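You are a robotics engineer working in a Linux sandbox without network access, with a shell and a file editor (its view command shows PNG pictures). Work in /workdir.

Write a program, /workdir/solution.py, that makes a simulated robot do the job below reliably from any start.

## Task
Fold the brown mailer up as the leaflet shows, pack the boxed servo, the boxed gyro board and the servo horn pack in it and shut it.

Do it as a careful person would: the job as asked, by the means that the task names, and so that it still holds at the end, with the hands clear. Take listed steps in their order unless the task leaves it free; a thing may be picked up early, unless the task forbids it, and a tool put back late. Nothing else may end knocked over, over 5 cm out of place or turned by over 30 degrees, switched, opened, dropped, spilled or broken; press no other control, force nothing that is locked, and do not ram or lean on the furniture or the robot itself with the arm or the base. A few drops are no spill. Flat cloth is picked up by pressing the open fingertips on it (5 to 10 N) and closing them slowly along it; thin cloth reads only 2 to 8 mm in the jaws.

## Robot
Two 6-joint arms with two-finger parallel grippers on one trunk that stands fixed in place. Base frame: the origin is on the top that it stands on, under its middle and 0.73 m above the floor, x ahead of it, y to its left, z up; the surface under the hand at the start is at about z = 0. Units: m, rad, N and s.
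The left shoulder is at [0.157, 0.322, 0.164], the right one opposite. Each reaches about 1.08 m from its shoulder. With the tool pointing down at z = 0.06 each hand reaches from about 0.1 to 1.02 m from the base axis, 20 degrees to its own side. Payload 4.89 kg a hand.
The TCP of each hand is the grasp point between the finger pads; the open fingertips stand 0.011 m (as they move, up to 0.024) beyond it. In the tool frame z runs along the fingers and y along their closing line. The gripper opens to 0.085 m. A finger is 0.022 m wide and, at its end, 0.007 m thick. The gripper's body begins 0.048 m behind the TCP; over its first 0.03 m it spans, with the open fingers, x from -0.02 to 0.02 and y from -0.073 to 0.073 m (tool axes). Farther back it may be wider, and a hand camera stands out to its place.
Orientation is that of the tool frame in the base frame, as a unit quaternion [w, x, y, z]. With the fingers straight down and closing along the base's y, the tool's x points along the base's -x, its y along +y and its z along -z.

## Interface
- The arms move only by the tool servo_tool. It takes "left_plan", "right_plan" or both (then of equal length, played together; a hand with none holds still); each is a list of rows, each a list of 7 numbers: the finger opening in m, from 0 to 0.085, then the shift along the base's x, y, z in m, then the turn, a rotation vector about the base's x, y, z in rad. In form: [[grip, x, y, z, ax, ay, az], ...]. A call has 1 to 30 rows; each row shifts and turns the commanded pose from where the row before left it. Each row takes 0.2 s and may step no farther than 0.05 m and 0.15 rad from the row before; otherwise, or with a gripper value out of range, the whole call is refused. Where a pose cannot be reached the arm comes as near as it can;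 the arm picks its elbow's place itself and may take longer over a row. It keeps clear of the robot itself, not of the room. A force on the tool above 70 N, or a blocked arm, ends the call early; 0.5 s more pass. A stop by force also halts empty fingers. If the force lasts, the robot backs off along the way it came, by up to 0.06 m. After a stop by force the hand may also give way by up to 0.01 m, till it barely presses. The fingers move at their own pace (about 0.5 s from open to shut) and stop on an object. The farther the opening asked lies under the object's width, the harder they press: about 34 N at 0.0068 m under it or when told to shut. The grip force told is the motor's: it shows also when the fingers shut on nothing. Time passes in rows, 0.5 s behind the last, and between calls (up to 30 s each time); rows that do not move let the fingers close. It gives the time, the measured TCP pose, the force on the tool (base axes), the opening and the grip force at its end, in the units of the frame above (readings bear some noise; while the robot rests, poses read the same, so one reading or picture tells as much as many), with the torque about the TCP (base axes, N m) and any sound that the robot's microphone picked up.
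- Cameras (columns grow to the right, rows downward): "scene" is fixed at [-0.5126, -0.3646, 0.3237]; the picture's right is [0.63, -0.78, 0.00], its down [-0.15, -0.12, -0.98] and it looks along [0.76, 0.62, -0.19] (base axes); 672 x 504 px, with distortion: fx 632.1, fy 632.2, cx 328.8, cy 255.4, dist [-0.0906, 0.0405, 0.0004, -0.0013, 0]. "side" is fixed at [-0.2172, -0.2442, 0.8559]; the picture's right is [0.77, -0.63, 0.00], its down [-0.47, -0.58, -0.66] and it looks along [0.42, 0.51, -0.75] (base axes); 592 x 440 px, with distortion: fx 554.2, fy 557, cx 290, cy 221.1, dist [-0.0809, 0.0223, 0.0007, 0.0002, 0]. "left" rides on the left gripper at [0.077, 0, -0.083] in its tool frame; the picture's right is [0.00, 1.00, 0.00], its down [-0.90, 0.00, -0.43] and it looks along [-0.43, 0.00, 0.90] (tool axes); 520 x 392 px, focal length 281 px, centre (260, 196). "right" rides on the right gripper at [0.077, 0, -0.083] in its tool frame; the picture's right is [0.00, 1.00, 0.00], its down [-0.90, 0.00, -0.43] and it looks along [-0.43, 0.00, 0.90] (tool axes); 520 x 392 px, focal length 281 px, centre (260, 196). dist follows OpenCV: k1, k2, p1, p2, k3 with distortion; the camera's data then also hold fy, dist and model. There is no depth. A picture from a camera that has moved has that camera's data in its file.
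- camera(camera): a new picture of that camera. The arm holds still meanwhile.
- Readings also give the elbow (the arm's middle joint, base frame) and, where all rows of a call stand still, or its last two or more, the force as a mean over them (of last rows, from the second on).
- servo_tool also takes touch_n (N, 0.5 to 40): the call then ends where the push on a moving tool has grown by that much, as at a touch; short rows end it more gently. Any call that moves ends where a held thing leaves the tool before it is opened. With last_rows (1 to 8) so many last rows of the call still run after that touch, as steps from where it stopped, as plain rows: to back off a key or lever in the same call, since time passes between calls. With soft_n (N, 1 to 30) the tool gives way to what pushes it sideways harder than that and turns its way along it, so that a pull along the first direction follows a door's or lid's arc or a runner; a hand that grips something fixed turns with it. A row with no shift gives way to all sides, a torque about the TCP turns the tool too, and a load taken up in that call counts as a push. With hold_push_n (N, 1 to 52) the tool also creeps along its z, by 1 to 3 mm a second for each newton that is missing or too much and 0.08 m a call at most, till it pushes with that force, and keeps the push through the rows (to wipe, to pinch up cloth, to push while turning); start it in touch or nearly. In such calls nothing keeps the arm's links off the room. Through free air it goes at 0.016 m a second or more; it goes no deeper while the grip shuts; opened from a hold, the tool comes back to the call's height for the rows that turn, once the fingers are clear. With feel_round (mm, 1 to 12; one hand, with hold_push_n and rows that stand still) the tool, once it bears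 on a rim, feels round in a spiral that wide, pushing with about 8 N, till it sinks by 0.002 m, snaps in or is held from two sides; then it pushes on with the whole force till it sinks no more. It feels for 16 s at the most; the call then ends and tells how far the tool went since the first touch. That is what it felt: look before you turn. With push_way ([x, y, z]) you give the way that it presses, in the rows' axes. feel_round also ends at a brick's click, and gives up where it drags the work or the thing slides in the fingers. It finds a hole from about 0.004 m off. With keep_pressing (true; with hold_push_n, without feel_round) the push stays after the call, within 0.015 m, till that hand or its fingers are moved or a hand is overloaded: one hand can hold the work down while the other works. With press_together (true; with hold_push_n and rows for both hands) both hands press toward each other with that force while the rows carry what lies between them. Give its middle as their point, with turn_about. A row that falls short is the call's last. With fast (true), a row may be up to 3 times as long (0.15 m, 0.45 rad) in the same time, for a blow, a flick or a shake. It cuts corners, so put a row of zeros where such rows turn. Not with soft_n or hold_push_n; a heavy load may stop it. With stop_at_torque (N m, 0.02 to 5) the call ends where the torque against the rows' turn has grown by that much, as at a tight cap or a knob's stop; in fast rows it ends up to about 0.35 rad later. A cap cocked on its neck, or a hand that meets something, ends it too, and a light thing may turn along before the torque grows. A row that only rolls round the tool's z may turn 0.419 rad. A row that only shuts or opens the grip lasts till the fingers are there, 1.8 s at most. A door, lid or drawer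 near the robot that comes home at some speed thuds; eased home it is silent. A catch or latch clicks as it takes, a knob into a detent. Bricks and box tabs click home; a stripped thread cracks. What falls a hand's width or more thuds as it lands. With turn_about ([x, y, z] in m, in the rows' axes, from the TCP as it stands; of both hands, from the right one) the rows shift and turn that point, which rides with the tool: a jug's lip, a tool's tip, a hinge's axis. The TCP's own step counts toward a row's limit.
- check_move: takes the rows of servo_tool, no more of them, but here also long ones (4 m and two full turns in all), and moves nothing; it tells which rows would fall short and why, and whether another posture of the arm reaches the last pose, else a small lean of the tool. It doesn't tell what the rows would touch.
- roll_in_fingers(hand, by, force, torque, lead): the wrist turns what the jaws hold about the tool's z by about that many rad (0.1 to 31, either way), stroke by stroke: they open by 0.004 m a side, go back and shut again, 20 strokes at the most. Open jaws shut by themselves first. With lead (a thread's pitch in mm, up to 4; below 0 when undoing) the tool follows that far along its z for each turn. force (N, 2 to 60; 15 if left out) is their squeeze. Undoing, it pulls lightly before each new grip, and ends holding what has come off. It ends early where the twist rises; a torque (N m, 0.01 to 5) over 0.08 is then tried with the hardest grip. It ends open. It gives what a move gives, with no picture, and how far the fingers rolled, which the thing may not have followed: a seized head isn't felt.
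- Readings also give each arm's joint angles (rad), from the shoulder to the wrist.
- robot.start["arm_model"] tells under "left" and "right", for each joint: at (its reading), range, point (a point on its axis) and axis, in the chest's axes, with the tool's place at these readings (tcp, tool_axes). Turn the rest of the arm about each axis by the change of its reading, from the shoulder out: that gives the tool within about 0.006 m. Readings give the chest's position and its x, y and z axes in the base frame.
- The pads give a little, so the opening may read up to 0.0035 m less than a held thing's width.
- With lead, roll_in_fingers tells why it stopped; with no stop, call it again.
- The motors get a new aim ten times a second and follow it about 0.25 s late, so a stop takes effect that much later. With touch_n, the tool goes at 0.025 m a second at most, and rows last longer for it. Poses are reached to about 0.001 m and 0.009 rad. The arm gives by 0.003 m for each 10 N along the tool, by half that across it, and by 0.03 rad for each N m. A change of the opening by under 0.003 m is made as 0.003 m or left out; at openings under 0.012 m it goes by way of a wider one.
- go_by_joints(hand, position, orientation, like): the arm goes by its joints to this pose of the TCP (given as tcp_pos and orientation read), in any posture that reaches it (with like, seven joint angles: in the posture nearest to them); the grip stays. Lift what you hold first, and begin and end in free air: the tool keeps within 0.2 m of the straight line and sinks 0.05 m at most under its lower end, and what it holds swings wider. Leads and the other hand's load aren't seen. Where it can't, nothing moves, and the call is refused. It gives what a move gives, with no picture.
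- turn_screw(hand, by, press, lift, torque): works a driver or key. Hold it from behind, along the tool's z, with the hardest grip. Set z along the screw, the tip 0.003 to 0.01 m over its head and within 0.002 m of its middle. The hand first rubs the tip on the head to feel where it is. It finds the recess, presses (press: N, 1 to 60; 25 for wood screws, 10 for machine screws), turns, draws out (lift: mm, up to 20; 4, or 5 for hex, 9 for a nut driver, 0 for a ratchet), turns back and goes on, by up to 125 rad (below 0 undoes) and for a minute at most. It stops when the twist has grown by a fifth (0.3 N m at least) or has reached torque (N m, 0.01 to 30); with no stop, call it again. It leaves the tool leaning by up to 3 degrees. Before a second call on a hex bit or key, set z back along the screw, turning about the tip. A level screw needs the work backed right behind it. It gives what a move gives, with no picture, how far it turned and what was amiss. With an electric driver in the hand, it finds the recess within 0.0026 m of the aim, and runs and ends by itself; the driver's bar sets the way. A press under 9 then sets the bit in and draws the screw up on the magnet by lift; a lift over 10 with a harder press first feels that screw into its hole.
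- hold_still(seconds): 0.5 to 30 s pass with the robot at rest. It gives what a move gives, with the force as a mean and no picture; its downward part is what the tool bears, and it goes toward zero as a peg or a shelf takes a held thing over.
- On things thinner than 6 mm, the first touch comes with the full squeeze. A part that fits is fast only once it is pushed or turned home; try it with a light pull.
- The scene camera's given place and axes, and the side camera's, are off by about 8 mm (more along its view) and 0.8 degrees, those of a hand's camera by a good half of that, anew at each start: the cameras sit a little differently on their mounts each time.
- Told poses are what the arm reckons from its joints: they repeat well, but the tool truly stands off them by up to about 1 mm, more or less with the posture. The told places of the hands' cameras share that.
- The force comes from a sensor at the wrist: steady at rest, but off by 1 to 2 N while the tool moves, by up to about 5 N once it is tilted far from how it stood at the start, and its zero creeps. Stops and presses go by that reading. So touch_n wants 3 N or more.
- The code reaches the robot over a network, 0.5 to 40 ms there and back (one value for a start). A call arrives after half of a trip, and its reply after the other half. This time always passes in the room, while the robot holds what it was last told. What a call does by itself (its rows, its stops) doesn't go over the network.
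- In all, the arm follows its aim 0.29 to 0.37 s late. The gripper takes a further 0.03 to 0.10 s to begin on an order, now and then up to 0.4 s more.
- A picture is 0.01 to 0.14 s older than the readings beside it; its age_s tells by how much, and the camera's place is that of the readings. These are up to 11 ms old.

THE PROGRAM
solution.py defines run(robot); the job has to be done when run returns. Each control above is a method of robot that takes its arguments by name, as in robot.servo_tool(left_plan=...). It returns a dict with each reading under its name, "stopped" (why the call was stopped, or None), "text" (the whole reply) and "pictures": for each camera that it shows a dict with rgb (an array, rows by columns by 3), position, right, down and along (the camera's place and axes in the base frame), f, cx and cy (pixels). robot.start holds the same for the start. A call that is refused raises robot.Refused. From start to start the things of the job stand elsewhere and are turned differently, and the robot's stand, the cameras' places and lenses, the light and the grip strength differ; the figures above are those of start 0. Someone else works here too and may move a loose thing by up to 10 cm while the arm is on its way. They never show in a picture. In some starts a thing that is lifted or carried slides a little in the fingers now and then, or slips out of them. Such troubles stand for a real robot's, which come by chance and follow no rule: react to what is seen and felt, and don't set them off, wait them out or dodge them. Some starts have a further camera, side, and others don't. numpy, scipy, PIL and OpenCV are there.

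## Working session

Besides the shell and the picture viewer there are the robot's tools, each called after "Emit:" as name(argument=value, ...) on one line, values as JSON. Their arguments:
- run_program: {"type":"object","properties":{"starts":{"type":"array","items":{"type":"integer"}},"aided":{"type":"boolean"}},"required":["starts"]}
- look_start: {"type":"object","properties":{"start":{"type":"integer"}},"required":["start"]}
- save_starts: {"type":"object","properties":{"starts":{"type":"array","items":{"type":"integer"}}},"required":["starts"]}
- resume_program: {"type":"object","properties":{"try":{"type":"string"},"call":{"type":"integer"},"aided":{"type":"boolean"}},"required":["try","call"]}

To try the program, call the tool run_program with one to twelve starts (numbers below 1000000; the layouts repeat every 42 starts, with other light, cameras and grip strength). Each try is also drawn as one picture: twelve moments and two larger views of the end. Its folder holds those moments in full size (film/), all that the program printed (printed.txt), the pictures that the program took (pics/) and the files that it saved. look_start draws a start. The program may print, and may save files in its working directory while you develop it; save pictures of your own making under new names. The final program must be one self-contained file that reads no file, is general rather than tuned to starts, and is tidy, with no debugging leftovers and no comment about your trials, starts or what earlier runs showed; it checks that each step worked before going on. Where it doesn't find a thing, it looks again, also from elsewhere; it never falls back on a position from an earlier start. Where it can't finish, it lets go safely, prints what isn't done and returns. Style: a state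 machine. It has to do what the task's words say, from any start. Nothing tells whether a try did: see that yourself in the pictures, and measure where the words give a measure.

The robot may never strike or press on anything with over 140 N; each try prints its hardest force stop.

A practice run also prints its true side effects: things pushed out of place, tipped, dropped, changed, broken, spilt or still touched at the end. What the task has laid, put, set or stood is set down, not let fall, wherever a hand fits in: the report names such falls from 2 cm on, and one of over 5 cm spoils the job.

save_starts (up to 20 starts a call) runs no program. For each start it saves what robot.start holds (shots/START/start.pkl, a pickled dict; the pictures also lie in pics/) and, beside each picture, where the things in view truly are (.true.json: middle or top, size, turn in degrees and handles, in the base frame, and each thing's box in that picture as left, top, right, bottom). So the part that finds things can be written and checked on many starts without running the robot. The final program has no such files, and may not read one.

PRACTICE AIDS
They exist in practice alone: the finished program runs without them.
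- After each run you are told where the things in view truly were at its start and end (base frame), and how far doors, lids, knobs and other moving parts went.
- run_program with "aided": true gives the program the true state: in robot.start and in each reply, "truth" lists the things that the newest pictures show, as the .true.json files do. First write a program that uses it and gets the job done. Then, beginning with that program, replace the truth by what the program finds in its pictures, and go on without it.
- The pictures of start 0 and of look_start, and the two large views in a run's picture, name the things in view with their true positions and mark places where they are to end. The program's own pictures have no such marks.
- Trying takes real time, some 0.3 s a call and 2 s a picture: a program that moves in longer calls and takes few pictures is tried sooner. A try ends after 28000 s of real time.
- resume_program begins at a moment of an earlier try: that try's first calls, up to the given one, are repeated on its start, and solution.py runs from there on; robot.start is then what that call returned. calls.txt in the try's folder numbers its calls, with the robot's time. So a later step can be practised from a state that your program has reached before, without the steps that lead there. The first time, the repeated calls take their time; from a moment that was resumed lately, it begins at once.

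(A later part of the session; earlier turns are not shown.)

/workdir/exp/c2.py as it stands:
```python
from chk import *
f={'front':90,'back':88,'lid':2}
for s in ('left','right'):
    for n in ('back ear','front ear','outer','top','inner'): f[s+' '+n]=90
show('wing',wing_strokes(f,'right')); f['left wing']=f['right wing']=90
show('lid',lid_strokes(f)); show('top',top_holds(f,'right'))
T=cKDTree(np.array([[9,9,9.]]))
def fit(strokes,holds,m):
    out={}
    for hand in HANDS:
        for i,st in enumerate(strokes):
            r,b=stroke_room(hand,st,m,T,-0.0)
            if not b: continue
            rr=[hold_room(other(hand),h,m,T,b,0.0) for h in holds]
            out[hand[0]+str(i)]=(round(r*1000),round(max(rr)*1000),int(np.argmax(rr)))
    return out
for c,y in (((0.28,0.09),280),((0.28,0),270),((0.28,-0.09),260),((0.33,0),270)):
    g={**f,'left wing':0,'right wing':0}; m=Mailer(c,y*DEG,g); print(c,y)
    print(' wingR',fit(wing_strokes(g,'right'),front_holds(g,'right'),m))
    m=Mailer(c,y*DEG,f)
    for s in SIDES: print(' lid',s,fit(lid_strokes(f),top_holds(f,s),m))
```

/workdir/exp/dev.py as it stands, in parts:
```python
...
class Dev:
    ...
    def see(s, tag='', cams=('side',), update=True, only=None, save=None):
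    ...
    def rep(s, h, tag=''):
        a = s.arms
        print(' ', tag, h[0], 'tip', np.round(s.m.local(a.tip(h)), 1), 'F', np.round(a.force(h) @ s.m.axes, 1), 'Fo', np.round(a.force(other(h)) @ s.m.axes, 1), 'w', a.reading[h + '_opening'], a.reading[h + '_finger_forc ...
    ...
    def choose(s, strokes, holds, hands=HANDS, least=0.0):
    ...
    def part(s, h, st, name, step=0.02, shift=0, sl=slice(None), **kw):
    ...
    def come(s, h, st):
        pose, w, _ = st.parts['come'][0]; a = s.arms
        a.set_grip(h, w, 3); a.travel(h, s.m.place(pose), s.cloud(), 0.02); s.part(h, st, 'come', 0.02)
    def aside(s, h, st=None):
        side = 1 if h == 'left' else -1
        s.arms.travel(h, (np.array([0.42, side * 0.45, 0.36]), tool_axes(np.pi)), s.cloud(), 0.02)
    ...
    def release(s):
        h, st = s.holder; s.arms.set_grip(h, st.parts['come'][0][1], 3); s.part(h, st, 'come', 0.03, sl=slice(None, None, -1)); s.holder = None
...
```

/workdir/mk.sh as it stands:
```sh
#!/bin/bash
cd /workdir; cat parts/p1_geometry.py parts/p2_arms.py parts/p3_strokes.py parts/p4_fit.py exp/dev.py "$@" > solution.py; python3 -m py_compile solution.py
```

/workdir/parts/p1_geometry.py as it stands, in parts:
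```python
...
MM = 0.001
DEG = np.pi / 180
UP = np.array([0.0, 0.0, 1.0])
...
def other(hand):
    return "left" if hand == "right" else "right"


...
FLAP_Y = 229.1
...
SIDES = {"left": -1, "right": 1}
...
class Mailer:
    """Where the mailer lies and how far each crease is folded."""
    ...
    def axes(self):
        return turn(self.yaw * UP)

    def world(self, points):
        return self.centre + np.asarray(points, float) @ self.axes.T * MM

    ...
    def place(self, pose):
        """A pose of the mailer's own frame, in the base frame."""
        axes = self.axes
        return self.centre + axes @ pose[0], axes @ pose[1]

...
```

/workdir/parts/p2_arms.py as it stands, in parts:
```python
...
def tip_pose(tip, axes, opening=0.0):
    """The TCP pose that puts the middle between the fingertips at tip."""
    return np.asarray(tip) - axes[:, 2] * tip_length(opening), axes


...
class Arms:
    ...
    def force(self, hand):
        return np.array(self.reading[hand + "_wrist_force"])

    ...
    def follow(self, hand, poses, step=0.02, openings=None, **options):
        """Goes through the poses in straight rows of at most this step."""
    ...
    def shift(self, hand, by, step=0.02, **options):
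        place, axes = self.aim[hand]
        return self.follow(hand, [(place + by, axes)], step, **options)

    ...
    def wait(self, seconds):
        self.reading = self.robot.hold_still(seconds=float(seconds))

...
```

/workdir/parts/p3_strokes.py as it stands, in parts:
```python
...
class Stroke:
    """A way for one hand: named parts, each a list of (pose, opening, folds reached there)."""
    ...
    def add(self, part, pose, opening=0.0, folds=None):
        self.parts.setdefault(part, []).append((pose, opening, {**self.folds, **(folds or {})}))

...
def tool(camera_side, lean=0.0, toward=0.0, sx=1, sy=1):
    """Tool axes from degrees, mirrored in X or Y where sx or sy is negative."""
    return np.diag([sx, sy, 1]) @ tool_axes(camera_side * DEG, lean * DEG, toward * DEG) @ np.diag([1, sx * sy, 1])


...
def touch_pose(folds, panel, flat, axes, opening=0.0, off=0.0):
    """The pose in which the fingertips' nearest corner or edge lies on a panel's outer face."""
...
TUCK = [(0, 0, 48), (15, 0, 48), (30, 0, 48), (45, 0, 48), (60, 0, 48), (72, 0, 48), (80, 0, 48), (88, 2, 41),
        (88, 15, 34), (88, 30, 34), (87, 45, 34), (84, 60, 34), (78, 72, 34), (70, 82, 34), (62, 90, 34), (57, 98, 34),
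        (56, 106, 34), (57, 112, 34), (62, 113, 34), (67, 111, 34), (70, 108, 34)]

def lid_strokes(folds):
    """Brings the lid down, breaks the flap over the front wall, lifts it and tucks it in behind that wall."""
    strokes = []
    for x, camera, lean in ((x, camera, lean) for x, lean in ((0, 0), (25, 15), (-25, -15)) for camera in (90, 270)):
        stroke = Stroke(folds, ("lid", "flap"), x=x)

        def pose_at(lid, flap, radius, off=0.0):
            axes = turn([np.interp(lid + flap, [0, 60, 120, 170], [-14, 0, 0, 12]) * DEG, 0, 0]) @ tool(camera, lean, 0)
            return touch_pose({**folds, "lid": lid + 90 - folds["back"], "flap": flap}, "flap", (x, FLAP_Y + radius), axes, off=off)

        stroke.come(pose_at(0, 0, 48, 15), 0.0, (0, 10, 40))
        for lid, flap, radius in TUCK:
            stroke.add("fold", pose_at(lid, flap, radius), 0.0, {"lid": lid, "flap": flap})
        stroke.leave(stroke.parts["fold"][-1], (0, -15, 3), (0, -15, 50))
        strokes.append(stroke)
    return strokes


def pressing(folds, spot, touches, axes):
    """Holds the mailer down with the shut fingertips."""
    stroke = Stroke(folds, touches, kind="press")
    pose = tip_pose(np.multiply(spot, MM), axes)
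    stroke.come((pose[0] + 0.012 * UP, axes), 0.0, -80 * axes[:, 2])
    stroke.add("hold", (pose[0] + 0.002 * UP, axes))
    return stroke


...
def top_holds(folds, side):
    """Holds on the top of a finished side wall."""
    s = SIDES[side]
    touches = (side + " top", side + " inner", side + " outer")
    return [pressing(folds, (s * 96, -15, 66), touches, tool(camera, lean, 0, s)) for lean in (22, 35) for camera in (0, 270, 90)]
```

Emit:
resume_program(try="runs/037_start23", call=323, aided=true)

```text
start 23: the program ran to its end; ended at 778 s after 103 calls; force stops 0; side effects: none; picture: runs/039_start23/film.png
truly, at the start (base frame, m): brown mailer middle [0.271, -0.088, 0.002], turned 123.0 degrees; boxed servo middle [0.241, -0.355, 0.01], turned -131.0 degrees; brown mailer inside top [0.267, -0.09, 0.003], turned 123.0 degrees; boxed gyro board middle [0.056, 0.094, 0.009], turned 40.0 degrees; servo horn pack middle [0.261, 0.208, 0.009], turned -30.0 degrees; brown mailer front wall middle [0.344, -0.04, 0.002], turned to 0.0 degrees (shut 90.0, open 0.0); brown mailer left front ear middle [0.406, -0.137, 0.002], turned to -0.0 degrees (shut 90.0, open 0.0); brown mailer right front ear middle [0.28, 0.055, 0.002], turned to -0.0 degrees (shut 90.0, open 0.0); brown mailer left inner wall middle [0.377, -0.251, 0.002], turned to 0.0 degrees (shut 90.0, open 0.0); brown mailer left wall top middle [0.358, -0.222, 0.002], turned to 0.0 degrees (shut 90.0, open 0.0)
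truly, at the end (base frame, m): brown mailer middle [0.299, 0.0, 0.002], turned -90.0 degrees; boxed servo middle [0.294, -0.377, 0.01], turned -149.0 degrees; brown mailer inside top [0.303, 0.0, 0.003], turned -90.0 degrees; boxed gyro board middle [0.056, 0.094, 0.009], turned 40.0 degrees; servo horn pack middle [0.256, 0.22, 0.009], turned -28.0 degrees; brown mailer right lid wing middle [0.331, -0.083, 0.119], turned to 87.8 degrees (shut 90.0, open 0.0); brown mailer left lid wing middle [0.331, 0.083, 0.119], turned to 88.3 degrees (shut 90.0, open 0.0)
truly, parts that move: brown mailer front wall turns from 90 (shut) to 0 (open) degrees: 0 at the start, 0 to 91.2 on the way, 89.9 at the end; brown mailer left front ear turns from 90 (shut) to 0 (open) degrees: -0 at the start, -0 to 89.5 on the way, 89.5 at the end; brown mailer right front ear turns from 90 (shut) to 0 (open) degrees: -0 at the start, -0 to 90 on the way, 89.5 at the end; brown mailer left inner wall turns from 90 (shut) to 0 (open) degrees: 0 at the start, 0 to 86.9 on the way, 86.9 at the end; brown mailer left wall top turns from 90 (shut) to 0 (open) degrees: 0 at the start, 0 to 93 on the way, 92.5 at the end; brown mailer right inner wall turns from 90 (shut) to 0 (open) degrees: 109.3 at the start, 90.1 to 110.1 on the way, 90.5 at the end; brown mailer right outer wall turns from 90 (shut) to 0 (open) degrees: 89.9 at the start, 89.6 to 90.4 on the way, 89.6 at the end; brown mailer right wall top turns from 90 (shut) to 0 (open) degrees: 69.4 at the start, 69.4 to 90.3 on the way, 88.8 at the end
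E=89.5 RI=99.5 RO=89.6 RT=79.8
  touch r tip [87.7 -0.3 66.8] F [ 1.  -0.7  0.9] Fo [-0.4 -0.3  0. ] w 0.0 34.8 t 644.4 ["stopped in row 3 (right hand): the force on the tool changed by as much as was asked; the commanded pose now lies on the row's line, as far along as the tool got"]
SEE  ([0.279, 0.089, 0.002], -80.0) 0 LBE=89.5 RFE=89.5 RI=99.5 RO=89.6 RT=79.8
  pressed r tip [86.5 -0.1 65. ] F [ 0.9 -3.5 17.9] Fo [-0.4  0.3 -0.1] w 0.0 34.2 t 646.8 
SEE  ([0.279, 0.089, 0.002], -80.0) 0 LBE=89.5 RFE=90.0 RI=90.1 RO=90.4 RT=90.3
SEE  ([0.279, 0.089, 0.002], -80.0) 0 front=90.0 LFE=89.5 LI=86.4 LO=89.6 LT=92.9 RFE=89.6 RI=90.1 RO=89.6 RT=89.3
  fold 5 r tip [127.1  69.7 118.7] F [ 4.   0.9 -1.8] Fo [-2.1 -1.4 -0.1] w 0.0501 0.0 t 660.5 
SEE  ([0.278, 0.089, 0.003], -81.0) 1 back=91.2 lid=6.8 RW=13.1
  fold 12 r tip [ 95.5  47.5 119.1] F [ 4.6  0.1 -2.2] Fo [-2.6 -0.7 -0.1] w 0.0504 0.0 t 662.7 
SEE  ([0.279, 0.09, 0.003], -80.0) 2 back=91.2 lid=4.6 RW=76.3
  fold 17 r tip [ 69.8  41.3 118.8] F [ 4.4 -0.9 -2. ] Fo [-2.1  0.2  0. ] w 0.0364 0.4 t 664.7 
SEE  ([0.279, 0.09, 0.002], -80.0) 1 lid=2.9 RW=124.3
  fold None r tip [ 57.4  49.  119. ] F [ 4.  -1.3 -2.4] Fo [-2.   0.1  0.1] w 0.02 0.9 t 666.2 
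SEE  ([0.279, 0.091, 0.002], -79.0) 0 back=90.2 RW=149.4
SEE left ([0.279, 0.09, 0.002], -80.0) 0 back=89.9 front=89.9 LFE=89.5 LI=86.6 LO=89.6 LT=92.8 RFE=89.5 RT=89.1 RW=87.9
carry left 0.091
  hold l tip [ -0.2 -56.5  35.7] F [-0.1 -0.4  0.2] Fo [ 0.9 -1.1 -0.2] w 0.0029 37.8 t 706.1 
SEE carried ([0.299, 0.0, 0.002], -90.0) 0 front=90.2 LFE=89.5 LI=86.6 LO=89.6 LT=92.7 RFE=89.5 RI=90.3 RT=89.1 RW=87.8
fit 20 left (0, 4)
  hold r tip [ 55.4 -56.1  36. ] F [ 0.8 -0.9  0.3] Fo [ 0.4 -0.  -0.5] w 0.0029 37.1 t 735.8 
  fold 5 l tip [-127.6   68.7  118.3] F [-2.7  0.8 -0.2] Fo [ 2.4 -2.2  0.3] w 0.0497 0.0 t 744.9 
SEE  ([0.299, 0.0, 0.003], -90.0) 2 back=91.2 LW=15.1 lid=7.3 RW=87.8
  fold 12 l tip [-95.9  46.2 117.6] F [-3.5 -0.9 -0.6] Fo [ 2.7 -1.   0.8] w 0.0501 0.1 t 747.1 
SEE  ([0.3, 0.0, 0.004], -90.0) 2 LW=78.1 lid=4.2 RW=87.8
  fold 17 l tip [-70.   40.1 118.1] F [-2.5 -1.7 -0.7] Fo [ 2.6 -0.9  0.8] w 0.036 0.3 t 749.0 
SEE  ([0.3, -0.001, 0.002], -91.0) 1 LW=122.5 lid=2.8 RW=87.8
  fold None l tip [-58.   48.3 118.3] F [-3.  -1.3 -0.6] Fo [ 3.3 -1.   0.4] w 0.02 0.6 t 751.2 
SEE  ([0.3, -0.001, 0.002], -91.0) 0 LW=149.8 RW=87.8
SEE left ([0.3, 0.0, 0.002], -90.0) 0 back=90.5 front=89.9 LI=86.9 LO=89.6 LT=92.5 LW=88.3 RI=90.5 RO=89.6 RT=88.8 RW=87.8
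```

```bash
cd /workdir; head -14 runs/039_start23/printed.txt | cut -c1-220; tail -1 runs/039_start23/calls.txt
cat > exp/g2.py <<'E'
def run(robot):
    f0 = {s + ' ' + n: 90 for s in SIDES for n in ('back ear', 'front ear', 'outer', 'top', 'inner', 'wing')}; f0.update(front=90, back=90)
    d = Dev(robot, f0); d.m = Mailer((0.3, 0), -90 * DEG, f0); d.see(cams=('left', 'right', 'side', 'scene')); a = d.arms
    O = ('lid', 'flap', 'wing', 'back'); f = d.m.folds
    h, st, hold = d.choose(lid_strokes(f)[:2], top_holds(f, 'right'))
    def look(tag, save=None): d.rep(h, tag); d.see('', (h, 'side', 'scene'), False, O, save=save)
    d.hold(other(h), hold, 20); d.come(h, st)
    marks = (3, 5, 7, 8, 10, 12, 14, 16, 18, 20)
    for i, j in zip((0, *marks), (*marks, None)):
        d.part(h, st, 'fold', 0.006, sl=slice(i, j)); look(f'{TUCK[(j or 0) - 1]}', f's{i}')
    d.part(h, st, 'leave'); look('left', 'left')
E
./mk.sh exp/g2.py
```

```text
SEE  ([0.279, 0.09, 0.002], -80.0) 0 back=89.1 front=90.0 LFE=89.5 LI=86.4 LO=89.6 LT=93.0 RFE=89.5 RI=109.3 RO=89.9 RT=69.4
  light r tip [90.5 -3.6 19. ] F [ 3.4 -0.7  0.5] Fo [-2.3 -0.6  0.1] w 0.0092 9.5 t 630.5 
SEE  ([0.278, 0.09, 0.002], -80.0) 0 back=89.1 RFE=89.6 RI=110.1 RO=90.0 RT=69.9
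  down 0 r tip [90.5 -3.5 18.9] F [ 3.4 -2.5  7.5] Fo [-2.3 -0.6  0.1] w 0.0092 9.1 t 632.1 
SEE  ([0.279, 0.09, 0.002], -80.0) 0 back=89.1 RFE=89.6 RI=109.9 RO=90.0 RT=70.1
  down 1 r tip [90.3 -3.5 17.7] F [ 4.5 -3.7 13.4] Fo [-2.1 -0.4 -0.1] w 0.0096 9.8 t 633.6 ['heard: click, click']
SEE  ([0.279, 0.09, 0.002], -80.0) 0 back=89.1 RFE=89.6 RI=100.4 RO=90.0 RT=80.0
  down 2 r tip [90.2 -2.9 15.5] F [ 5.  -3.6 15.4] Fo [-2.2 -0.2 -0.1] w 0.0092 10.9 t 635.2 
SEE  ([0.279, 0.09, 0.002], -80.0) 0 back=89.1 RFE=89.7 RI=100.4 RO=90.2 RT=80.0
  down 3 r tip [90.4 -2.4 12.8] F [ 6.  -1.5 15.8] Fo [-2.3 -0.6  0.3] w 0.0092 11.0 t 636.8 
SEE  ([0.279, 0.09, 0.002], -80.0) 0 back=89.2 RFE=89.8 RI=100.4 RO=90.2 RT=80.0
  open r tip [90.8 -2.6 13.2] F [ 1.1 -1.2  0. ] Fo [-0.2  0.  -0.2] w 0.0296 0.0 t 639.2 
SEE  ([0.279, 0.089, 0.002], -80.0) 0 back=89.2 RFE=89.5 RI=99.5 RO=89.6 RT=79.8
  touch r tip [87.7 -0.3 66.8] F [ 1.  -0.7  0.9] Fo [-0.4 -0.3  0. ] w 0.0 34.8 t 644.4 ["stopped in row 3 (right hand): the force on the tool changed by as much as was asked; the commanded pose now lies on the row's li
426 777.6 s servo_tool
```

Emit:
resume_program(try="runs/039_start23", call=426, aided=true)

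```text
start 23: the program ran to its end; ended at 826 s after 61 calls; force stops 0; side effects: none; picture: runs/040_start23/film.png
truly, at the start (base frame, m): brown mailer middle [0.271, -0.088, 0.002], turned 123.0 degrees; boxed servo middle [0.241, -0.355, 0.01], turned -131.0 degrees; brown mailer inside top [0.267, -0.09, 0.003], turned 123.0 degrees; boxed gyro board middle [0.056, 0.094, 0.009], turned 40.0 degrees; servo horn pack middle [0.261, 0.208, 0.009], turned -30.0 degrees; brown mailer front wall middle [0.344, -0.04, 0.002], turned to 0.0 degrees (shut 90.0, open 0.0); brown mailer left front ear middle [0.406, -0.137, 0.002], turned to -0.0 degrees (shut 90.0, open 0.0); brown mailer right front ear middle [0.28, 0.055, 0.002], turned to -0.0 degrees (shut 90.0, open 0.0); brown mailer left inner wall middle [0.377, -0.251, 0.002], turned to 0.0 degrees (shut 90.0, open 0.0); brown mailer left wall top middle [0.358, -0.222, 0.002], turned to 0.0 degrees (shut 90.0, open 0.0)
truly, at the end (base frame, m): brown mailer middle [0.156, 0.009, 0.002], turned -90.0 degrees; boxed servo middle [0.294, -0.377, 0.01], turned -149.0 degrees; boxed gyro board middle [0.053, 0.093, 0.009], turned 39.0 degrees; servo horn pack middle [0.256, 0.22, 0.009], turned -28.0 degrees; brown mailer lid middle [0.184, 0.01, 0.112], turned to 29.2 degrees (shut 90.0, open 0.0); brown mailer tuck flap middle [0.167, 0.009, 0.186], turned to -51.3 degrees (shut 90.0, open 0.0); brown mailer right lid wing middle [0.164, -0.073, 0.101], turned to 87.9 degrees (shut 90.0, open 0.0); brown mailer back wall middle [0.212, 0.01, 0.033], turned to 90.6 degrees (shut 90.0, open 0.0); brown mailer left lid wing middle [0.164, 0.092, 0.101], turned to 88.3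 degrees (shut 90.0, open 0.0); brown mailer right wall top middle [0.156, -0.081, 0.065], turned to 88.4 degrees (shut 90.0, open 0.0); brown mailer right outer wall middle [0.156, -0.084, 0.033], turned to 89.6 degrees (shut 90.0, open 0.0); brown mailer left wall top middle [0.156, 0.1, 0.064], turned to 92.3 degrees (shut 90.0, open 0.0); brown mailer left inner wall middle [0.156, 0.096, 0.033], turned to 87.0 degrees (shut 90.0, open 0.0); brown mailer left outer wall middle [0.156, 0.103, 0.033], turned to 89.6 degrees (shut 90.0, open 0.0); brown mailer front wall middle [0.099, 0.009, 0.033], turned to 89.9 degrees (shut 90.0, open 0.0); mailer leaflet middle [-0.195, -0.033, 0.133], turned 87.0 degrees
truly, parts that move: brown mailer front wall turns from 90 (shut) to 0 (open) degrees: 0 at the start, 0 to 91.2 on the way, 89.9 at the end; brown mailer left front ear turns from 90 (shut) to 0 (open) degrees: -0 at the start, -0 to 89.5 on the way, 89.5 at the end; brown mailer right front ear turns from 90 (shut) to 0 (open) degrees: -0 at the start, -0 to 90 on the way, 89.5 at the end; brown mailer left inner wall turns from 90 (shut) to 0 (open) degrees: 0 at the start, 0 to 87 on the way, 87 at the end; brown mailer left wall top turns from 90 (shut) to 0 (open) degrees: 0 at the start, 0 to 93 on the way, 92.3 at the end; brown mailer right inner wall turns from 90 (shut) to 0 (open) degrees: 109.3 at the start, 90.1 to 110.1 on the way, 90.9 at the end; brown mailer right outer wall turns from 90 (shut) to 0 (open) degrees: 89.9 at the start, 89.6 to 90.4 on the way, 89.6 at the end; brown mailer right wall top turns from 90 (shut) to 0 (open) degrees: 69.4 at the start, 69.4 to 90.3 on the way, 88.4 at the end
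SEE  ([0.299, 0.0, 0.002], -90.0) 0 LW=88.3 RW=87.8
fit 12 left (0, 4)
  hold r tip [ 95.6 -15.1  60.8] F [ 3.9 -6.2 18.6] Fo [-0.1  0.2 -0.7] w 0.0 34.7 t 790.7 
  (30, 0, 48) l tip [  0.2  -9.5 200.7] F [0.1 0.4 0.1] Fo [ 1.8 -0.6 -0.9] w 0.0 33.8 t 804.9 
SEE  ([0.23, 0.007, 0.002], -91.0) 0 back=90.5 LW=88.2 lid=3.3 RW=87.7
  (60, 0, 48) l tip [ -0.1 -68.6 145.3] F [-0.4  0.5  0. ] Fo [ 1.7 -0.5 -0.9] w 0.0 34.1 t 808.5 
SEE  ([0.166, 0.009, 0.002], -91.0) 0 back=90.5 LW=88.1 lid=3.5 RW=87.7
  (80, 0, 48) l tip [  1.1 -87.4 104.4] F [-4.3 -1.4 27.2] Fo [ 1.5 -0.6 -1.2] w 0.0 34.0 t 811.4 
SEE  ([0.148, 0.009, 0.002], -90.0) 0 back=90.5 flap=-6.4 LW=88.1 lid=7.1 RW=87.6
  (88, 2, 41) l tip [  1.1 -91.6  77.9] F [-3.5  5.8 16.8] Fo [ 1.6 -0.6 -1. ] w 0.0 33.1 t 813.3 
SEE  ([0.146, 0.009, 0.002], -90.0) 0 back=91.2 flap=-74.3 LW=88.1 lid=25.9 RW=87.6
  (88, 30, 34) l tip [  2.4 -90.1  70.4] F [-4.7  8.8 38.8] Fo [ 1.7 -0.6 -1. ] w 0.0 32.4 t 815.0 
SEE  ([0.144, 0.008, 0.002], -90.0) 0 back=91.2 flap=-84.9 LW=88.1 lid=27.0 RW=87.6
  (84, 60, 34) l tip [  2.4 -84.6  64.1] F [-4.4 -2.7 38.9] Fo [ 1.6 -0.7 -0.9] w 0.0 32.9 t 816.4 
SEE  ([0.144, 0.008, 0.004], -90.0) 2 back=91.2 flap=-98.8 LW=88.1 lid=35.0 RW=87.6
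  (70, 82, 34) l tip [  1.  -75.3  74. ] F [ 0.5 -1.8  5.8] Fo [ 1.6 -0.6 -0.9] w 0.0 33.5 t 818.3 
SEE  ([0.146, 0.009, 0.001], -90.0) None back=90.9 flap=-89.2 LW=88.1 lid=32.8 RW=87.8
  (57, 98, 34) l tip [ -0.3 -61.2  93.6] F [-0.1 -0.4 -0.4] Fo [ 1.5 -0.5 -1.1] w 0.0 33.5 t 820.2 
SEE  ([0.146, 0.01, 0.002], -90.0) 0 back=90.9 flap=-59.4 LW=88.1 lid=16.5 RW=87.8
  (57, 112, 34) l tip [  0.4 -54.4  92.1] F [-0.8 -1.6  6.4] Fo [ 1.5 -0.5 -1.1] w 0.0 33.8 t 821.4 
SEE  ([0.147, 0.009, 0.004], -90.0) 2 back=90.8 flap=-65.4 LW=88.1 lid=21.2 RW=87.8
  (67, 111, 34) l tip [  0.6 -57.6  74.5] F [ 0.4 -1.1  6.3] Fo [ 1.5 -0.6 -1.1] w 0.0 34.1 t 823.1 
SEE  ([0.151, 0.009, 0.023], -90.0) 22 back=90.7 flap=-81.8 LW=88.3 lid=57.1 RW=88.3
  (70, 108, 34) l tip [  0.1 -60.1  69. ] F [ 0.8 -0.5  5.6] Fo [ 1.7 -0.3 -1.1] w 0.0 33.5 t 824.2 
SEE  ([0.153, 0.009, 0.026], -90.0) 26 back=90.7 flap=-84.9 LW=88.4 lid=64.1 RW=88.5
  left l tip [ -0.7 -74.3 116.7] F [-0.3  0.4 -1. ] Fo [ 1.6 -0.6 -0.9] w 0.0 33.8 t 825.9 
SEE  ([0.156, 0.009, 0.002], -90.0) 0 back=90.6 flap=-51.3 LW=88.3 lid=29.2 RW=87.9
```

```bash
cd /workdir; python3 - <<'E'
s=open('parts/p3_strokes.py').read()
s=s.replace('''    return [pressing(folds, (s * 96, -15, 66), touches, tool(camera, lean, 0, s)) for lean in (22, 35) for camera in (0, 270, 90)]''','''    return [pressing(folds, (s * 99, y, 65), touches, tool(camera, 16, 0, s)) for y in (-20, 10) for camera in (0, 330, 30)]''')
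open('parts/p3_strokes.py','w').write(s)
s=open('exp/g2.py').read()
s=s.replace("lid_strokes(f)[:2], top_holds(f, 'right'))","lid_strokes(f), top_holds(f, 'right'))").replace("hold, 20)","hold, 22)")
s=s.replace("f's{i}')","f's{i}')\n        if np.abs(a.force(h)).max() > 15 or a.force(other(h))[2] < 8: return")
open('exp/g2.py','w').write(s)
E
./mk.sh exp/g2.py; PYTHONPATH=$PYTHONPATH:exp:. python3 exp/c2.py | cut -c1-330 | tail -19
```

```text
top 3 3 (8.8, 'right wing', 'hold', 0) (9,)
top 4 3 (7.2, 'right wing', 'hold', 0) (9,)
top 5 3 (0.2, 'right wing', 'hold', 0) (9,)
(0.28, 0.09) 280
 wingR {'l0': (56, -1000, 0), 'l1': (49, -1000, 0), 'l2': (2, -1000, 0), 'r0': (56, 22, 4), 'r1': (69, 22, 4), 'r2': (74, 22, 4)}
 lid left {'l0': (79, -1000, 0), 'l1': (68, -1000, 0), 'l2': (72, -1000, 0), 'l3': (63, -1000, 0), 'l4': (36, -1000, 0), 'l5': (36, -1000, 0), 'r0': (79, 6, 2), 'r1': (68, 6, 2), 'r2': (75, 6, 2), 'r3': (63, 6, 2), 'r4': (70, -1000, 0), 'r5': (70, -1000, 0)}
 lid right {'l0': (79, 6, 2), 'l1': (68, 6, 2), 'l2': (72, -1000, 0), 'l3': (63, -1000, 0), 'l4': (36, 6, 2), 'l5': (36, 6, 2), 'r0': (79, -1000, 0), 'r1': (68, -1000, 0), 'r2': (75, -1000, 0), 'r3': (63, -1000, 0), 'r4': (70, -1000, 0), 'r5': (70, -1000, 0)}
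(0.28, 0) 270
 wingR {'r0': (49, 22, 4), 'r1': (28, 22, 4), 'r2': (21, 22, 4)}
 lid left {'l0': (79, -1000, 0), 'l1': (56, -1000, 0), 'l2': (71, -1000, 0), 'l3': (62, -1000, 0), 'l4': (75, -1000, 0), 'l5': (62, -1000, 0), 'r0': (79, 6, 2), 'r1': (56, 6, 2), 'r2': (75, 6, 2), 'r3': (62, 6, 2), 'r4': (71, -1000, 0), 'r5': (62, -1000, 0)}
 lid right {'l0': (79, 6, 2), 'l1': (56, 6, 2), 'l2': (71, -1000, 0), 'l3': (62, -1000, 0), 'l4': (75, 6, 2), 'l5': (62, 6, 2), 'r0': (79, -1000, 0), 'r1': (56, -1000, 0), 'r2': (75, -1000, 0), 'r3': (62, -1000, 0), 'r4': (71, -1000, 0), 'r5': (62, -1000, 0)}
(0.28, -0.09) 260
 wingR {}
 lid left {'l0': (79, -1000, 0), 'l1': (68, -1000, 0), 'l2': (70, -1000, 0), 'l3': (70, -1000, 0), 'l4': (75, -1000, 0), 'l5': (63, -1000, 0), 'r0': (79, 6, 2), 'r1': (68, 6, 2), 'r2': (36, 6, 2), 'r3': (36, 6, 2), 'r4': (72, -1000, 0), 'r5': (63, -1000, 0)}
 lid right {'l0': (79, 6, 2), 'l1': (68, 6, 2), 'l2': (70, -1000, 0), 'l3': (70, -1000, 0), 'l4': (75, 6, 2), 'l5': (63, 6, 2), 'r0': (79, -1000, 0), 'r1': (68, -1000, 0), 'r2': (36, -1000, 0), 'r3': (36, -1000, 0), 'r4': (72, -1000, 0), 'r5': (63, -1000, 0)}
(0.33, 0) 270
 wingR {'r0': (56, 22, 4), 'r1': (69, 22, 4), 'r2': (66, 22, 4)}
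 lid left {'l0': (79, -1000, 0), 'l1': (79, -1000, 0), 'l2': (70, -1000, 0), 'l3': (70, -1000, 0), 'l4': (75, -1000, 0), 'l5': (75, -1000, 0), 'r0': (79, 6, 2), 'r1': (79, 6, 2), 'r2': (75, 6, 2), 'r3': (75, 6, 2), 'r4': (70, -1000, 0), 'r5': (70, -1000, 0)}
 lid right {'l0': (79, 6, 2), 'l1': (79, 6, 2), 'l2': (70, -1000, 0), 'l3': (70, -1000, 0), 'l4': (75, 6, 2), 'l5': (75, 6, 2), 'r0': (79, -1000, 0), 'r1': (79, -1000, 0), 'r2': (75, -1000, 0), 'r3': (75, -1000, 0), 'r4': (70, -1000, 0), 'r5': (70, -1000, 0)}
```

```bash
cd /workdir; sed -i 's/tool(camera, 16, 0, s)) for y in (-20, 10)/tool(camera, 20, 0, s)) for y in (-20, 10)/' parts/p3_strokes.py; ./mk.sh exp/g2.py
```

```text
(no output)
```

Emit:
resume_program(try="runs/039_start23", call=426, aided=true)

```text
start 23: the program ran to its end; ended at 828 s after 61 calls; force stops 0; side effects: pk mailer flap is still touched; pk mailer right side is still touched; pk mailer right roll is still touched; picture: runs/041_start23/film.png
truly, at the start (base frame, m): brown mailer middle [0.271, -0.088, 0.002], turned 123.0 degrees; boxed servo middle [0.241, -0.355, 0.01], turned -131.0 degrees; brown mailer inside top [0.267, -0.09, 0.003], turned 123.0 degrees; boxed gyro board middle [0.056, 0.094, 0.009], turned 40.0 degrees; servo horn pack middle [0.261, 0.208, 0.009], turned -30.0 degrees; brown mailer front wall middle [0.344, -0.04, 0.002], turned to 0.0 degrees (shut 90.0, open 0.0); brown mailer left front ear middle [0.406, -0.137, 0.002], turned to -0.0 degrees (shut 90.0, open 0.0); brown mailer right front ear middle [0.28, 0.055, 0.002], turned to -0.0 degrees (shut 90.0, open 0.0); brown mailer left inner wall middle [0.377, -0.251, 0.002], turned to 0.0 degrees (shut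 90.0, open 0.0); brown mailer left wall top middle [0.358, -0.222, 0.002], turned to 0.0 degrees (shut 90.0, open 0.0)
truly, at the end (base frame, m): brown mailer middle [0.305, -0.001, 0.002], turned -92.0 degrees; boxed servo middle [0.294, -0.377, 0.01], turned -149.0 degrees; boxed gyro board middle [0.056, 0.094, 0.009], turned 40.0 degrees; servo horn pack middle [0.256, 0.22, 0.009], turned -28.0 degrees; brown mailer tuck flap middle [0.231, 0.002, 0.111], turned to 15.4 degrees (shut 90.0, open 0.0); brown mailer right wall top middle [0.301, -0.09, 0.065], turned to 88.8 degrees (shut 90.0, open 0.0); brown mailer right lid wing middle [0.297, -0.083, 0.065], turned to 89.0 degrees (shut 90.0, open 0.0); brown mailer right outer wall middle [0.301, -0.094, 0.033], turned to 90.4 degrees (shut 90.0, open 0.0); brown mailer lid middle [0.309, -0.001, 0.086], turned to 65.7 degrees (shut 90.0, open 0.0); brown mailer front wall middle [0.249, 0.001, 0.033], turned to 90.7 degrees (shut 90.0, open 0.0); brown mailer left lid wing middle [0.303, 0.082, 0.065], turned to 88.5 degrees (shut 90.0, open 0.0); brown mailer back wall middle [0.36, -0.003, 0.033], turned to 91.2 degrees (shut 90.0, open 0.0); brown mailer left wall top middle [0.308, 0.089, 0.064], turned to 92.4 degrees (shut 90.0, open 0.0); brown mailer left outer wall middle [0.308, 0.092, 0.033], turned to 89.6 degrees (shut 90.0, open 0.0); mailer leaflet middle [-0.195, -0.033, 0.133], turned 87.0 degrees
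truly, parts that move: brown mailer front wall turns from 90 (shut) to 0 (open) degrees: 0 at the start, 0 to 91.2 on the way, 90.7 at the end; brown mailer left front ear turns from 90 (shut) to 0 (open) degrees: -0 at the start, -0 to -0 on the way, -0 at the end; brown mailer right front ear turns from 90 (shut) to 0 (open) degrees: -0 at the start, -0 to -0 on the way, -0 at the end; brown mailer left inner wall turns from 90 (shut) to 0 (open) degrees: 0 at the start, 0 to 87 on the way, 87 at the end; brown mailer left wall top turns from 90 (shut) to 0 (open) degrees: 0 at the start, 0 to 92.5 on the way, 92.4 at the end; brown mailer right lid wing turns from 90 (shut) to 0 (open) degrees: 87.8 at the start, 87.8 to 89.1 on the way, 89 at the end; brown mailer left lid wing turns from 90 (shut) to 0 (open) degrees: 88.3 at the start, 88.3 to 89 on the way, 88.5 at the end; brown mailer right wall top turns from 90 (shut) to 0 (open) degrees: 88.8 at the start, 88.8 to 88.8 on the way, 88.8 at the end
SEE  ([0.299, 0.0, 0.002], -90.0) 0 LW=88.3 RW=87.8
fit 10 left (0, 0)
  hold r tip [ 98.4 -20.1  62.8] F [ 2.  -6.2 22. ] Fo [-0.1 -0.2 -1. ] w 0.0 33.1 t 792.1 
  (30, 0, 48) l tip [ -0.3  -9.5 200.5] F [ 0.6  2.1 -0.1] Fo [ 1.7 -4.2 21.5] w 0.0 33.1 t 806.3 
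SEE  ([0.3, 0.0, 0.002], -90.0) 0 back=91.2 flap=3.9 LW=88.3 lid=27.4 RW=87.8
  (60, 0, 48) l tip [ -0.1 -67.4 145.2] F [-0.3  1.6  1.1] Fo [ 1.8 -4.2 21.3] w 0.0 32.7 t 810.0 
SEE  ([0.3, 0.0, 0.002], -90.0) 0 back=91.2 flap=3.8 LW=88.3 lid=57.2 RW=88.6
  (80, 0, 48) l tip [  0.2 -87.1  94.2] F [0.6 0.2 1. ] Fo [ 1.8 -3.6 21.3] w 0.0 32.4 t 812.9 
SEE  ([0.3, -0.0, 0.002], -90.0) None back=91.2 flap=3.7 LW=88.8 lid=77.2 RW=88.9
  (88, 2, 41) l tip [  0.2 -93.5  70.9] F [0.5 0.2 1.2] Fo [ 1.8 -3.4 21. ] w 0.0 32.9 t 814.7 
SEE  ([0.3, -0.0, 0.002], -90.0) None back=91.2 flap=3.5 LW=88.9 lid=85.8 RW=89.0
  (88, 30, 34) l tip [  0.2 -94.4  56.8] F [-1.9 -2.5  7.6] Fo [ 1.9 -3.6 21.2] w 0.0 33.2 t 816.4 
SEE  ([0.3, -0.0, 0.002], -90.0) None back=91.2 flap=21.3 lid=87.4 RW=89.0
  (84, 60, 34) l tip [ -0.6 -85.7  50.1] F [-1.6 -6.7  4.4] Fo [ 4.3 -1.5 23.3] w 0.0 33.2 t 818.2 
SEE  ([0.305, -0.001, 0.002], -91.7) None back=91.2 flap=34.9 lid=87.2 RW=89.1
  (70, 82, 34) l tip [ -0.3 -73.9  72.1] F [ 0.3 -0.2 -0.4] Fo [ 2.4  0.2 20.1] w 0.0 33.0 t 820.1 
SEE  ([0.305, -0.001, 0.002], -92.3) None back=90.8 flap=16.6 LW=88.9 lid=83.5 RW=89.1
  (57, 98, 34) l tip [  0.5 -60.9  93.6] F [-0.5 -0.3  0.1] Fo [ 2.6 -0.2 20.6] w 0.0 32.9 t 822.0 
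SEE  ([0.305, -0.001, 0.002], -92.3) None back=90.8 flap=16.2 LW=88.7 lid=74.8 RW=89.1
  (57, 112, 34) l tip [  0.  -52.9  90.3] F [-0.1 -0.6  0.8] Fo [ 2.5 -0.3 20.1] w 0.0 33.0 t 823.2 
SEE  ([0.305, -0.001, 0.002], -92.3) None back=90.8 flap=16.1 LW=88.7 lid=76.8 RW=89.1
  (67, 111, 34) l tip [  0.4 -56.5  72.1] F [-1.   0.1  0.8] Fo [ 2.7 -0.1 20.4] w 0.0 32.8 t 824.9 
SEE  ([0.305, -0.001, 0.002], -92.3) None back=91.2 flap=16.0 LW=88.9 lid=84.5 RW=89.1
  (70, 108, 34) l tip [ -0.1 -58.6  67.2] F [-0.4  0.7  1.1] Fo [ 2.8 -0.4 20.5] w 0.0 32.7 t 826.0 
SEE  ([0.305, -0.001, 0.002], -92.3) None back=91.2 flap=15.5 LW=88.9 lid=86.7 RW=89.1
  left l tip [  0.1 -73.6 116.7] F [-0.4  0.4 -0.9] Fo [ 2.9 -0.8 23.8] w 0.0 34.0 t 827.6 
SEE  ([0.305, -0.001, 0.002], -92.3) None back=91.2 flap=15.4 LW=88.5 lid=65.7 RW=89.0
```

```bash
cd /workdir; python3 - <<'E'
s=open('parts/p3_strokes.py').read()
s=s.replace('''def pressing(folds, spot, touches, axes):
    """Holds the mailer down with the shut fingertips."""
    stroke = Stroke(folds, touches, kind="press")
    pose = tip_pose(np.multiply(spot, MM), axes)
    stroke.come((pose[0] + 0.012 * UP, axes), 0.0, -80 * axes[:, 2])
    stroke.add("hold", (pose[0] + 0.002 * UP, axes))''','''def pressing(folds, spot, touches, axes, opening=0.0):
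    """Holds the mailer down with the fingertips."""
    stroke = Stroke(folds, touches, kind="press")
    pose = tip_pose(np.multiply(spot, MM), axes, opening)
    stroke.come((pose[0] + 0.012 * UP, axes), opening, -80 * axes[:, 2])
    stroke.add("hold", (pose[0] + 0.002 * UP, axes), opening)''')
s=s.replace("[pressing(folds, (s * 99, y, 65), touches, tool(camera, 20, 0, s)) for y in (-20, 10) for camera in (0, 330, 30)]","[pressing(folds, (s * 99, y, 65), touches, tool(0, 20, 0, s), 0.045) for y in (-10, 10)]")
i=s.index('TUCK = '); j=s.index('def lid_strokes')
s=s[:i]+'''TUCK = [(0, 0, 48), (15, 0, 48), (30, 0, 48), (45, 0, 48), (60, 0, 48), (72, 0, 48), (80, 0, 48), (88, 3, 50),
        (88, 15, 46), (88, 30, 45), (88, 45, 44), (86, 60, 43), (80, 72, 42), (70, 82, 42), (60, 90, 42), (52, 98, 42),
        (50, 106, 42), (52, 113, 42), (58, 114, 42), (63, 113, 42), (66, 111, 42)]


'''+s[j:]
open('parts/p3_strokes.py','w').write(s)
s=open('exp/g2.py').read()
s=s.replace("hold, 22)","hold, 28)").replace("marks = (3, 5, 7, 8, 10, 12, 14, 16, 18, 20)","marks = (8, 10, 11, 12, 13, 14, 16, 18, 19, 20)").replace("lid_strokes(f), top","lid_strokes(f)[:2], top")
s+='''    R = a.pose(h)[1]; R = d.m.tool(90)
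    a.follow(h, [tip_pose(d.m.world([0, -30, 130]), R)], 0.02)
    for lid in (65, 72, 78, 84, 88, 90, 92):
        a.follow(h, [d.m.place(touch_pose({**f, 'back': 90, 'lid': lid}, 'lid', (0, FLAP_Y - 18), tool(90)))], 0.005); look(f'lid {lid}')
    a.shift(h, 0.06 * UP); look('up', 'up'); a.wait(10); d.release(); d.aside(h); d.aside(other(h)); look('end', 'end')
'''
open('exp/g2.py','w').write(s)
E
./mk.sh exp/g2.py
```

```text
(no output)
```

Emit:
resume_program(try="runs/039_start23", call=426, aided=true)

```text
start 23: the program ran to its end; ended at 868 s after 104 calls; force stops 0; side effects: none; picture: runs/042_start23/film.png
truly, at the start (base frame, m): brown mailer middle [0.271, -0.088, 0.002], turned 123.0 degrees; boxed servo middle [0.241, -0.355, 0.01], turned -131.0 degrees; brown mailer inside top [0.267, -0.09, 0.003], turned 123.0 degrees; boxed gyro board middle [0.056, 0.094, 0.009], turned 40.0 degrees; servo horn pack middle [0.261, 0.208, 0.009], turned -30.0 degrees; brown mailer front wall middle [0.344, -0.04, 0.002], turned to 0.0 degrees (shut 90.0, open 0.0); brown mailer left front ear middle [0.406, -0.137, 0.002], turned to -0.0 degrees (shut 90.0, open 0.0); brown mailer right front ear middle [0.28, 0.055, 0.002], turned to -0.0 degrees (shut 90.0, open 0.0); brown mailer left inner wall middle [0.377, -0.251, 0.002], turned to 0.0 degrees (shut 90.0, open 0.0); brown mailer left wall top middle [0.358, -0.222, 0.002], turned to 0.0 degrees (shut 90.0, open 0.0)
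truly, at the end (base frame, m): brown mailer middle [0.301, 0.001, 0.002], turned -91.0 degrees; boxed servo middle [0.294, -0.377, 0.01], turned -149.0 degrees; boxed gyro board middle [0.056, 0.094, 0.009], turned 40.0 degrees; servo horn pack middle [0.256, 0.22, 0.009], turned -28.0 degrees
truly, parts that move: brown mailer front wall turns from 90 (shut) to 0 (open) degrees: 0 at the start, 0 to 91.2 on the way, 90.6 at the end; brown mailer left front ear turns from 90 (shut) to 0 (open) degrees: -0 at the start, -0 to -0 on the way, -0 at the end; brown mailer right front ear turns from 90 (shut) to 0 (open) degrees: -0 at the start, -0 to -0 on the way, -0 at the end; brown mailer left inner wall turns from 90 (shut) to 0 (open) degrees: 0 at the start, 0 to 87.2 on the way, 87.2 at the end; brown mailer left wall top turns from 90 (shut) to 0 (open) degrees: 0 at the start, 0 to 92.5 on the way, 92.1 at the end; brown mailer right lid wing turns from 90 (shut) to 0 (open) degrees: 87.8 at the start, 87.8 to 89.1 on the way, 88.2 at the end; brown mailer left lid wing turns from 90 (shut) to 0 (open) degrees: 88.3 at the start, 88.3 to 89 on the way, 88.3 at the end; brown mailer right wall top turns from 90 (shut) to 0 (open) degrees: 88.8 at the start, 88.8 to 88.9 on the way, 88.8 at the end
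 lid=73.1 RW=89.0
  (52, 113, 42) l tip [  0.1 -53.7  89.8] F [-0.5 -0.2  0.4] Fo [ 2.7 -1.3 26.9] w 0.0 32.7 t 822.9 
SEE  ([0.302, -0.0, 0.002], -90.6) None back=90.1 flap=24.9 LW=88.7 lid=76.4 RW=89.1
  (58, 114, 42) l tip [ -0.1 -54.7  78.7] F [0.1 0.3 0.8] Fo [ 2.9 -1.4 26.1] w 0.0 32.5 t 824.2 
SEE  ([0.302, 0.001, 0.002], -90.6) None back=90.3 flap=24.9 LW=88.8 lid=82.1 RW=89.1
  (63, 113, 42) l tip [  0.1 -56.8  70.3] F [-0.2  0.7  0.9] Fo [ 2.8 -1.4 26.7] w 0.0 32.9 t 825.5 
SEE  ([0.302, 0.001, 0.002], -90.6) None back=90.9 flap=24.8 LW=88.9 lid=85.9 RW=89.1
  (66, 111, 42) l tip [ -0.1 -57.7  66.5] F [-0.9  1.5  5. ] Fo [ 3.1 -1.5 25.9] w 0.0 32.4 t 826.5 
SEE  ([0.302, 0.001, 0.002], -90.6) None back=91.1 flap=22.6 LW=89.0 lid=87.6 RW=89.1
  left l tip [ -0.1 -73.5 115.1] F [-0.5 -0.4 -0.6] Fo [ 2.9 -1.3 26.4] w 0.0 33.1 t 828.2 
SEE  ([0.302, 0.001, 0.002], -90.6) None back=91.2 flap=22.6 LW=88.5 lid=64.1 RW=89.0
  lid 65 l tip [ -0.  -15.  105.1] F [-0.1 -0.2  1. ] Fo [ 2.9 -1.5 26.7] w 0.0 33.0 t 831.6 
SEE  ([0.302, 0.001, 0.002], -90.6) None back=91.2 flap=22.6 LW=88.5 lid=63.8 RW=89.0
  lid 72 l tip [  0.3 -19.6  94.8] F [0.3 0.6 1.4] Fo [ 2.7 -1.3 26.4] w 0.0 32.5 t 833.0 
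SEE  ([0.302, 0.001, 0.002], -90.6) None back=91.2 flap=22.6 LW=88.6 lid=70.8 RW=89.0
  lid 78 l tip [ -0.2 -22.1  85.7] F [0.2 0.7 1.1] Fo [ 2.9 -1.5 26.2] w 0.0 33.5 t 834.2 
SEE  ([0.302, 0.001, 0.002], -90.6) None back=91.2 flap=22.6 LW=88.7 lid=76.5 RW=89.1
  lid 84 l tip [  0.5 -27.   76.5] F [-0.7  0.1  1.5] Fo [ 3.1 -1.5 25.8] w 0.0 32.6 t 835.6 
SEE  ([0.302, 0.001, 0.002], -90.6) None back=91.2 flap=22.6 LW=88.9 lid=82.3 RW=89.1
  lid 88 l tip [  0.1 -32.8  69.9] F [0.1 0.4 1.6] Fo [ 2.9 -1.5 25.7] w 0.0 33.0 t 836.9 
SEE  ([0.302, 0.001, 0.002], -90.6) None back=91.2 flap=22.6 LW=88.9 lid=86.4 RW=89.1
  lid 90 l tip [  0.6 -35.   68.1] F [-0.5  2.8  3.7] Fo [ 2.8 -1.5 26.2] w 0.0 33.0 t 837.9 
SEE  ([0.302, 0.001, 0.002], -90.6) None back=91.2 flap=22.1 LW=89.0 lid=87.4 RW=89.1
  lid 92 l tip [  0.6 -35.3  67.7] F [-0.9  6.3 10.6] Fo [ 2.9 -1.6 26.3] w 0.0 33.1 t 838.9 
SEE  ([0.302, 0.001, 0.002], -90.6) None back=91.2 flap=19.3 LW=89.0 lid=87.5 RW=89.1
  up l tip [ -0.3 -38.4 122.8] F [ 0.3  0.3 -0.5] Fo [ 3.1 -1.4 26.3] w 0.0 33.6 t 840.5 
SEE  ([0.302, 0.001, 0.002], -90.6) None back=91.2 flap=19.0 LW=88.4 lid=58.6 RW=89.0
  end l tip [-449.8  120.6  335.6] F [ 0.2  0.4 -0.2] Fo [ 0.9 -0.6 -0.1] w 0.0 34.0 t 867.5 
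SEE  ([0.301, 0.001, 0.002], -91.0) 0
```

```bash
cd /workdir; head -18 runs/042_start23/printed.txt | cut -c1-200; python3 -c "
import cv2,numpy as np
r='runs/042_start23/'
f=lambda x:cv2.resize(cv2.imread(r+x+'.png'),(600,452),interpolation=cv2.INTER_CUBIC)
cv2.imwrite('v/tmp.jpg',np.vstack([np.hstack([f('s8_left'),f('s11_left'),f('s12_left')]),np.hstack([f('s8_scene'),f('s11_scene'),f('s11_side')])]))"
```

```text
SEE  ([0.299, 0.0, 0.002], -90.0) 0 LW=88.3 RW=87.8
fit 11 left (0, 0)
  hold r tip [97.6 -9.1 62.6] F [ 2.  -2.4 26.9] Fo [ 0.6  0.3 -0.6] w 0.0464 6.5 t 791.4 
  (88, 3, 50) l tip [   0.2 -104.1   69.8] F [-0.5  0.5  1.3] Fo [ 2.3 -2.2 26.9] w 0.0 33.3 t 812.1 
SEE  ([0.3, 0.0, 0.002], -90.0) 0 back=91.2 flap=3.2 LW=88.9 lid=86.3 RW=89.1
  (88, 30, 45) l tip [   0.2 -104.7   50.4] F [-0.  -2.7  4.9] Fo [ 2.1 -2.1 26.7] w 0.0 32.7 t 813.7 
SEE  ([0.3, -0.0, 0.002], -90.0) None back=91.2 flap=25.1 lid=87.3 RW=89.1
  (88, 45, 44) l tip [  0.1 -98.4  40.5] F [-0.7 -4.8  4.4] Fo [ 2.  -2.3 26.4] w 0.0 33.0 t 815.0 
SEE  ([0.3, -0.0, 0.002], -90.0) None back=91.2 flap=41.4 lid=86.8 RW=89.1
  (86, 60, 43) l tip [ -0.  -91.5  36.6] F [-0.6 -6.9  1.2] Fo [ 2.6 -2.  26.4] w 0.0 32.9 t 816.3 
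SEE  ([0.301, 0.001, 0.002], -90.6) None back=91.2 flap=52.3 lid=86.2 RW=89.1
  (80, 72, 42) l tip [ -0.4 -85.   45.3] F [-0.1 -5.3  0.9] Fo [ 2.3 -1.7 26.6] w 0.0 33.4 t 817.5 
SEE  ([0.302, -0.0, 0.002], -90.6) None back=90.3 flap=49.1 lid=86.8 RW=89.1
  (70, 82, 42) l tip [ -0.1 -78.3  64.3] F [-0.5 -0.7 -0.1] Fo [ 2.6 -1.7 26.9] w 0.0 32.9 t 819.2 
SEE  ([0.302, -0.0, 0.002], -90.6) None back=90.0 flap=27.9 LW=88.9 lid=85.9 RW=89.1
  (52, 98, 42) l tip [ -0.1 -63.   94.9] F [-0.1 -0.8  0. ] Fo [ 2.9 -1.6 26.5] w 0.0 33.1 t 821.5 
SEE  ([0.302, -0.0, 0.002], -90.6) None back=90.1 flap=25.6 LW=88.6 lid=73.1 RW=89.0
  (52, 113, 42) l tip [  0.1 -53.7  89.8] F [-0.5 -0.2  0.4] Fo [ 2.7 -1.3 26.9] w 0.0 32.7 t 822.9 
```

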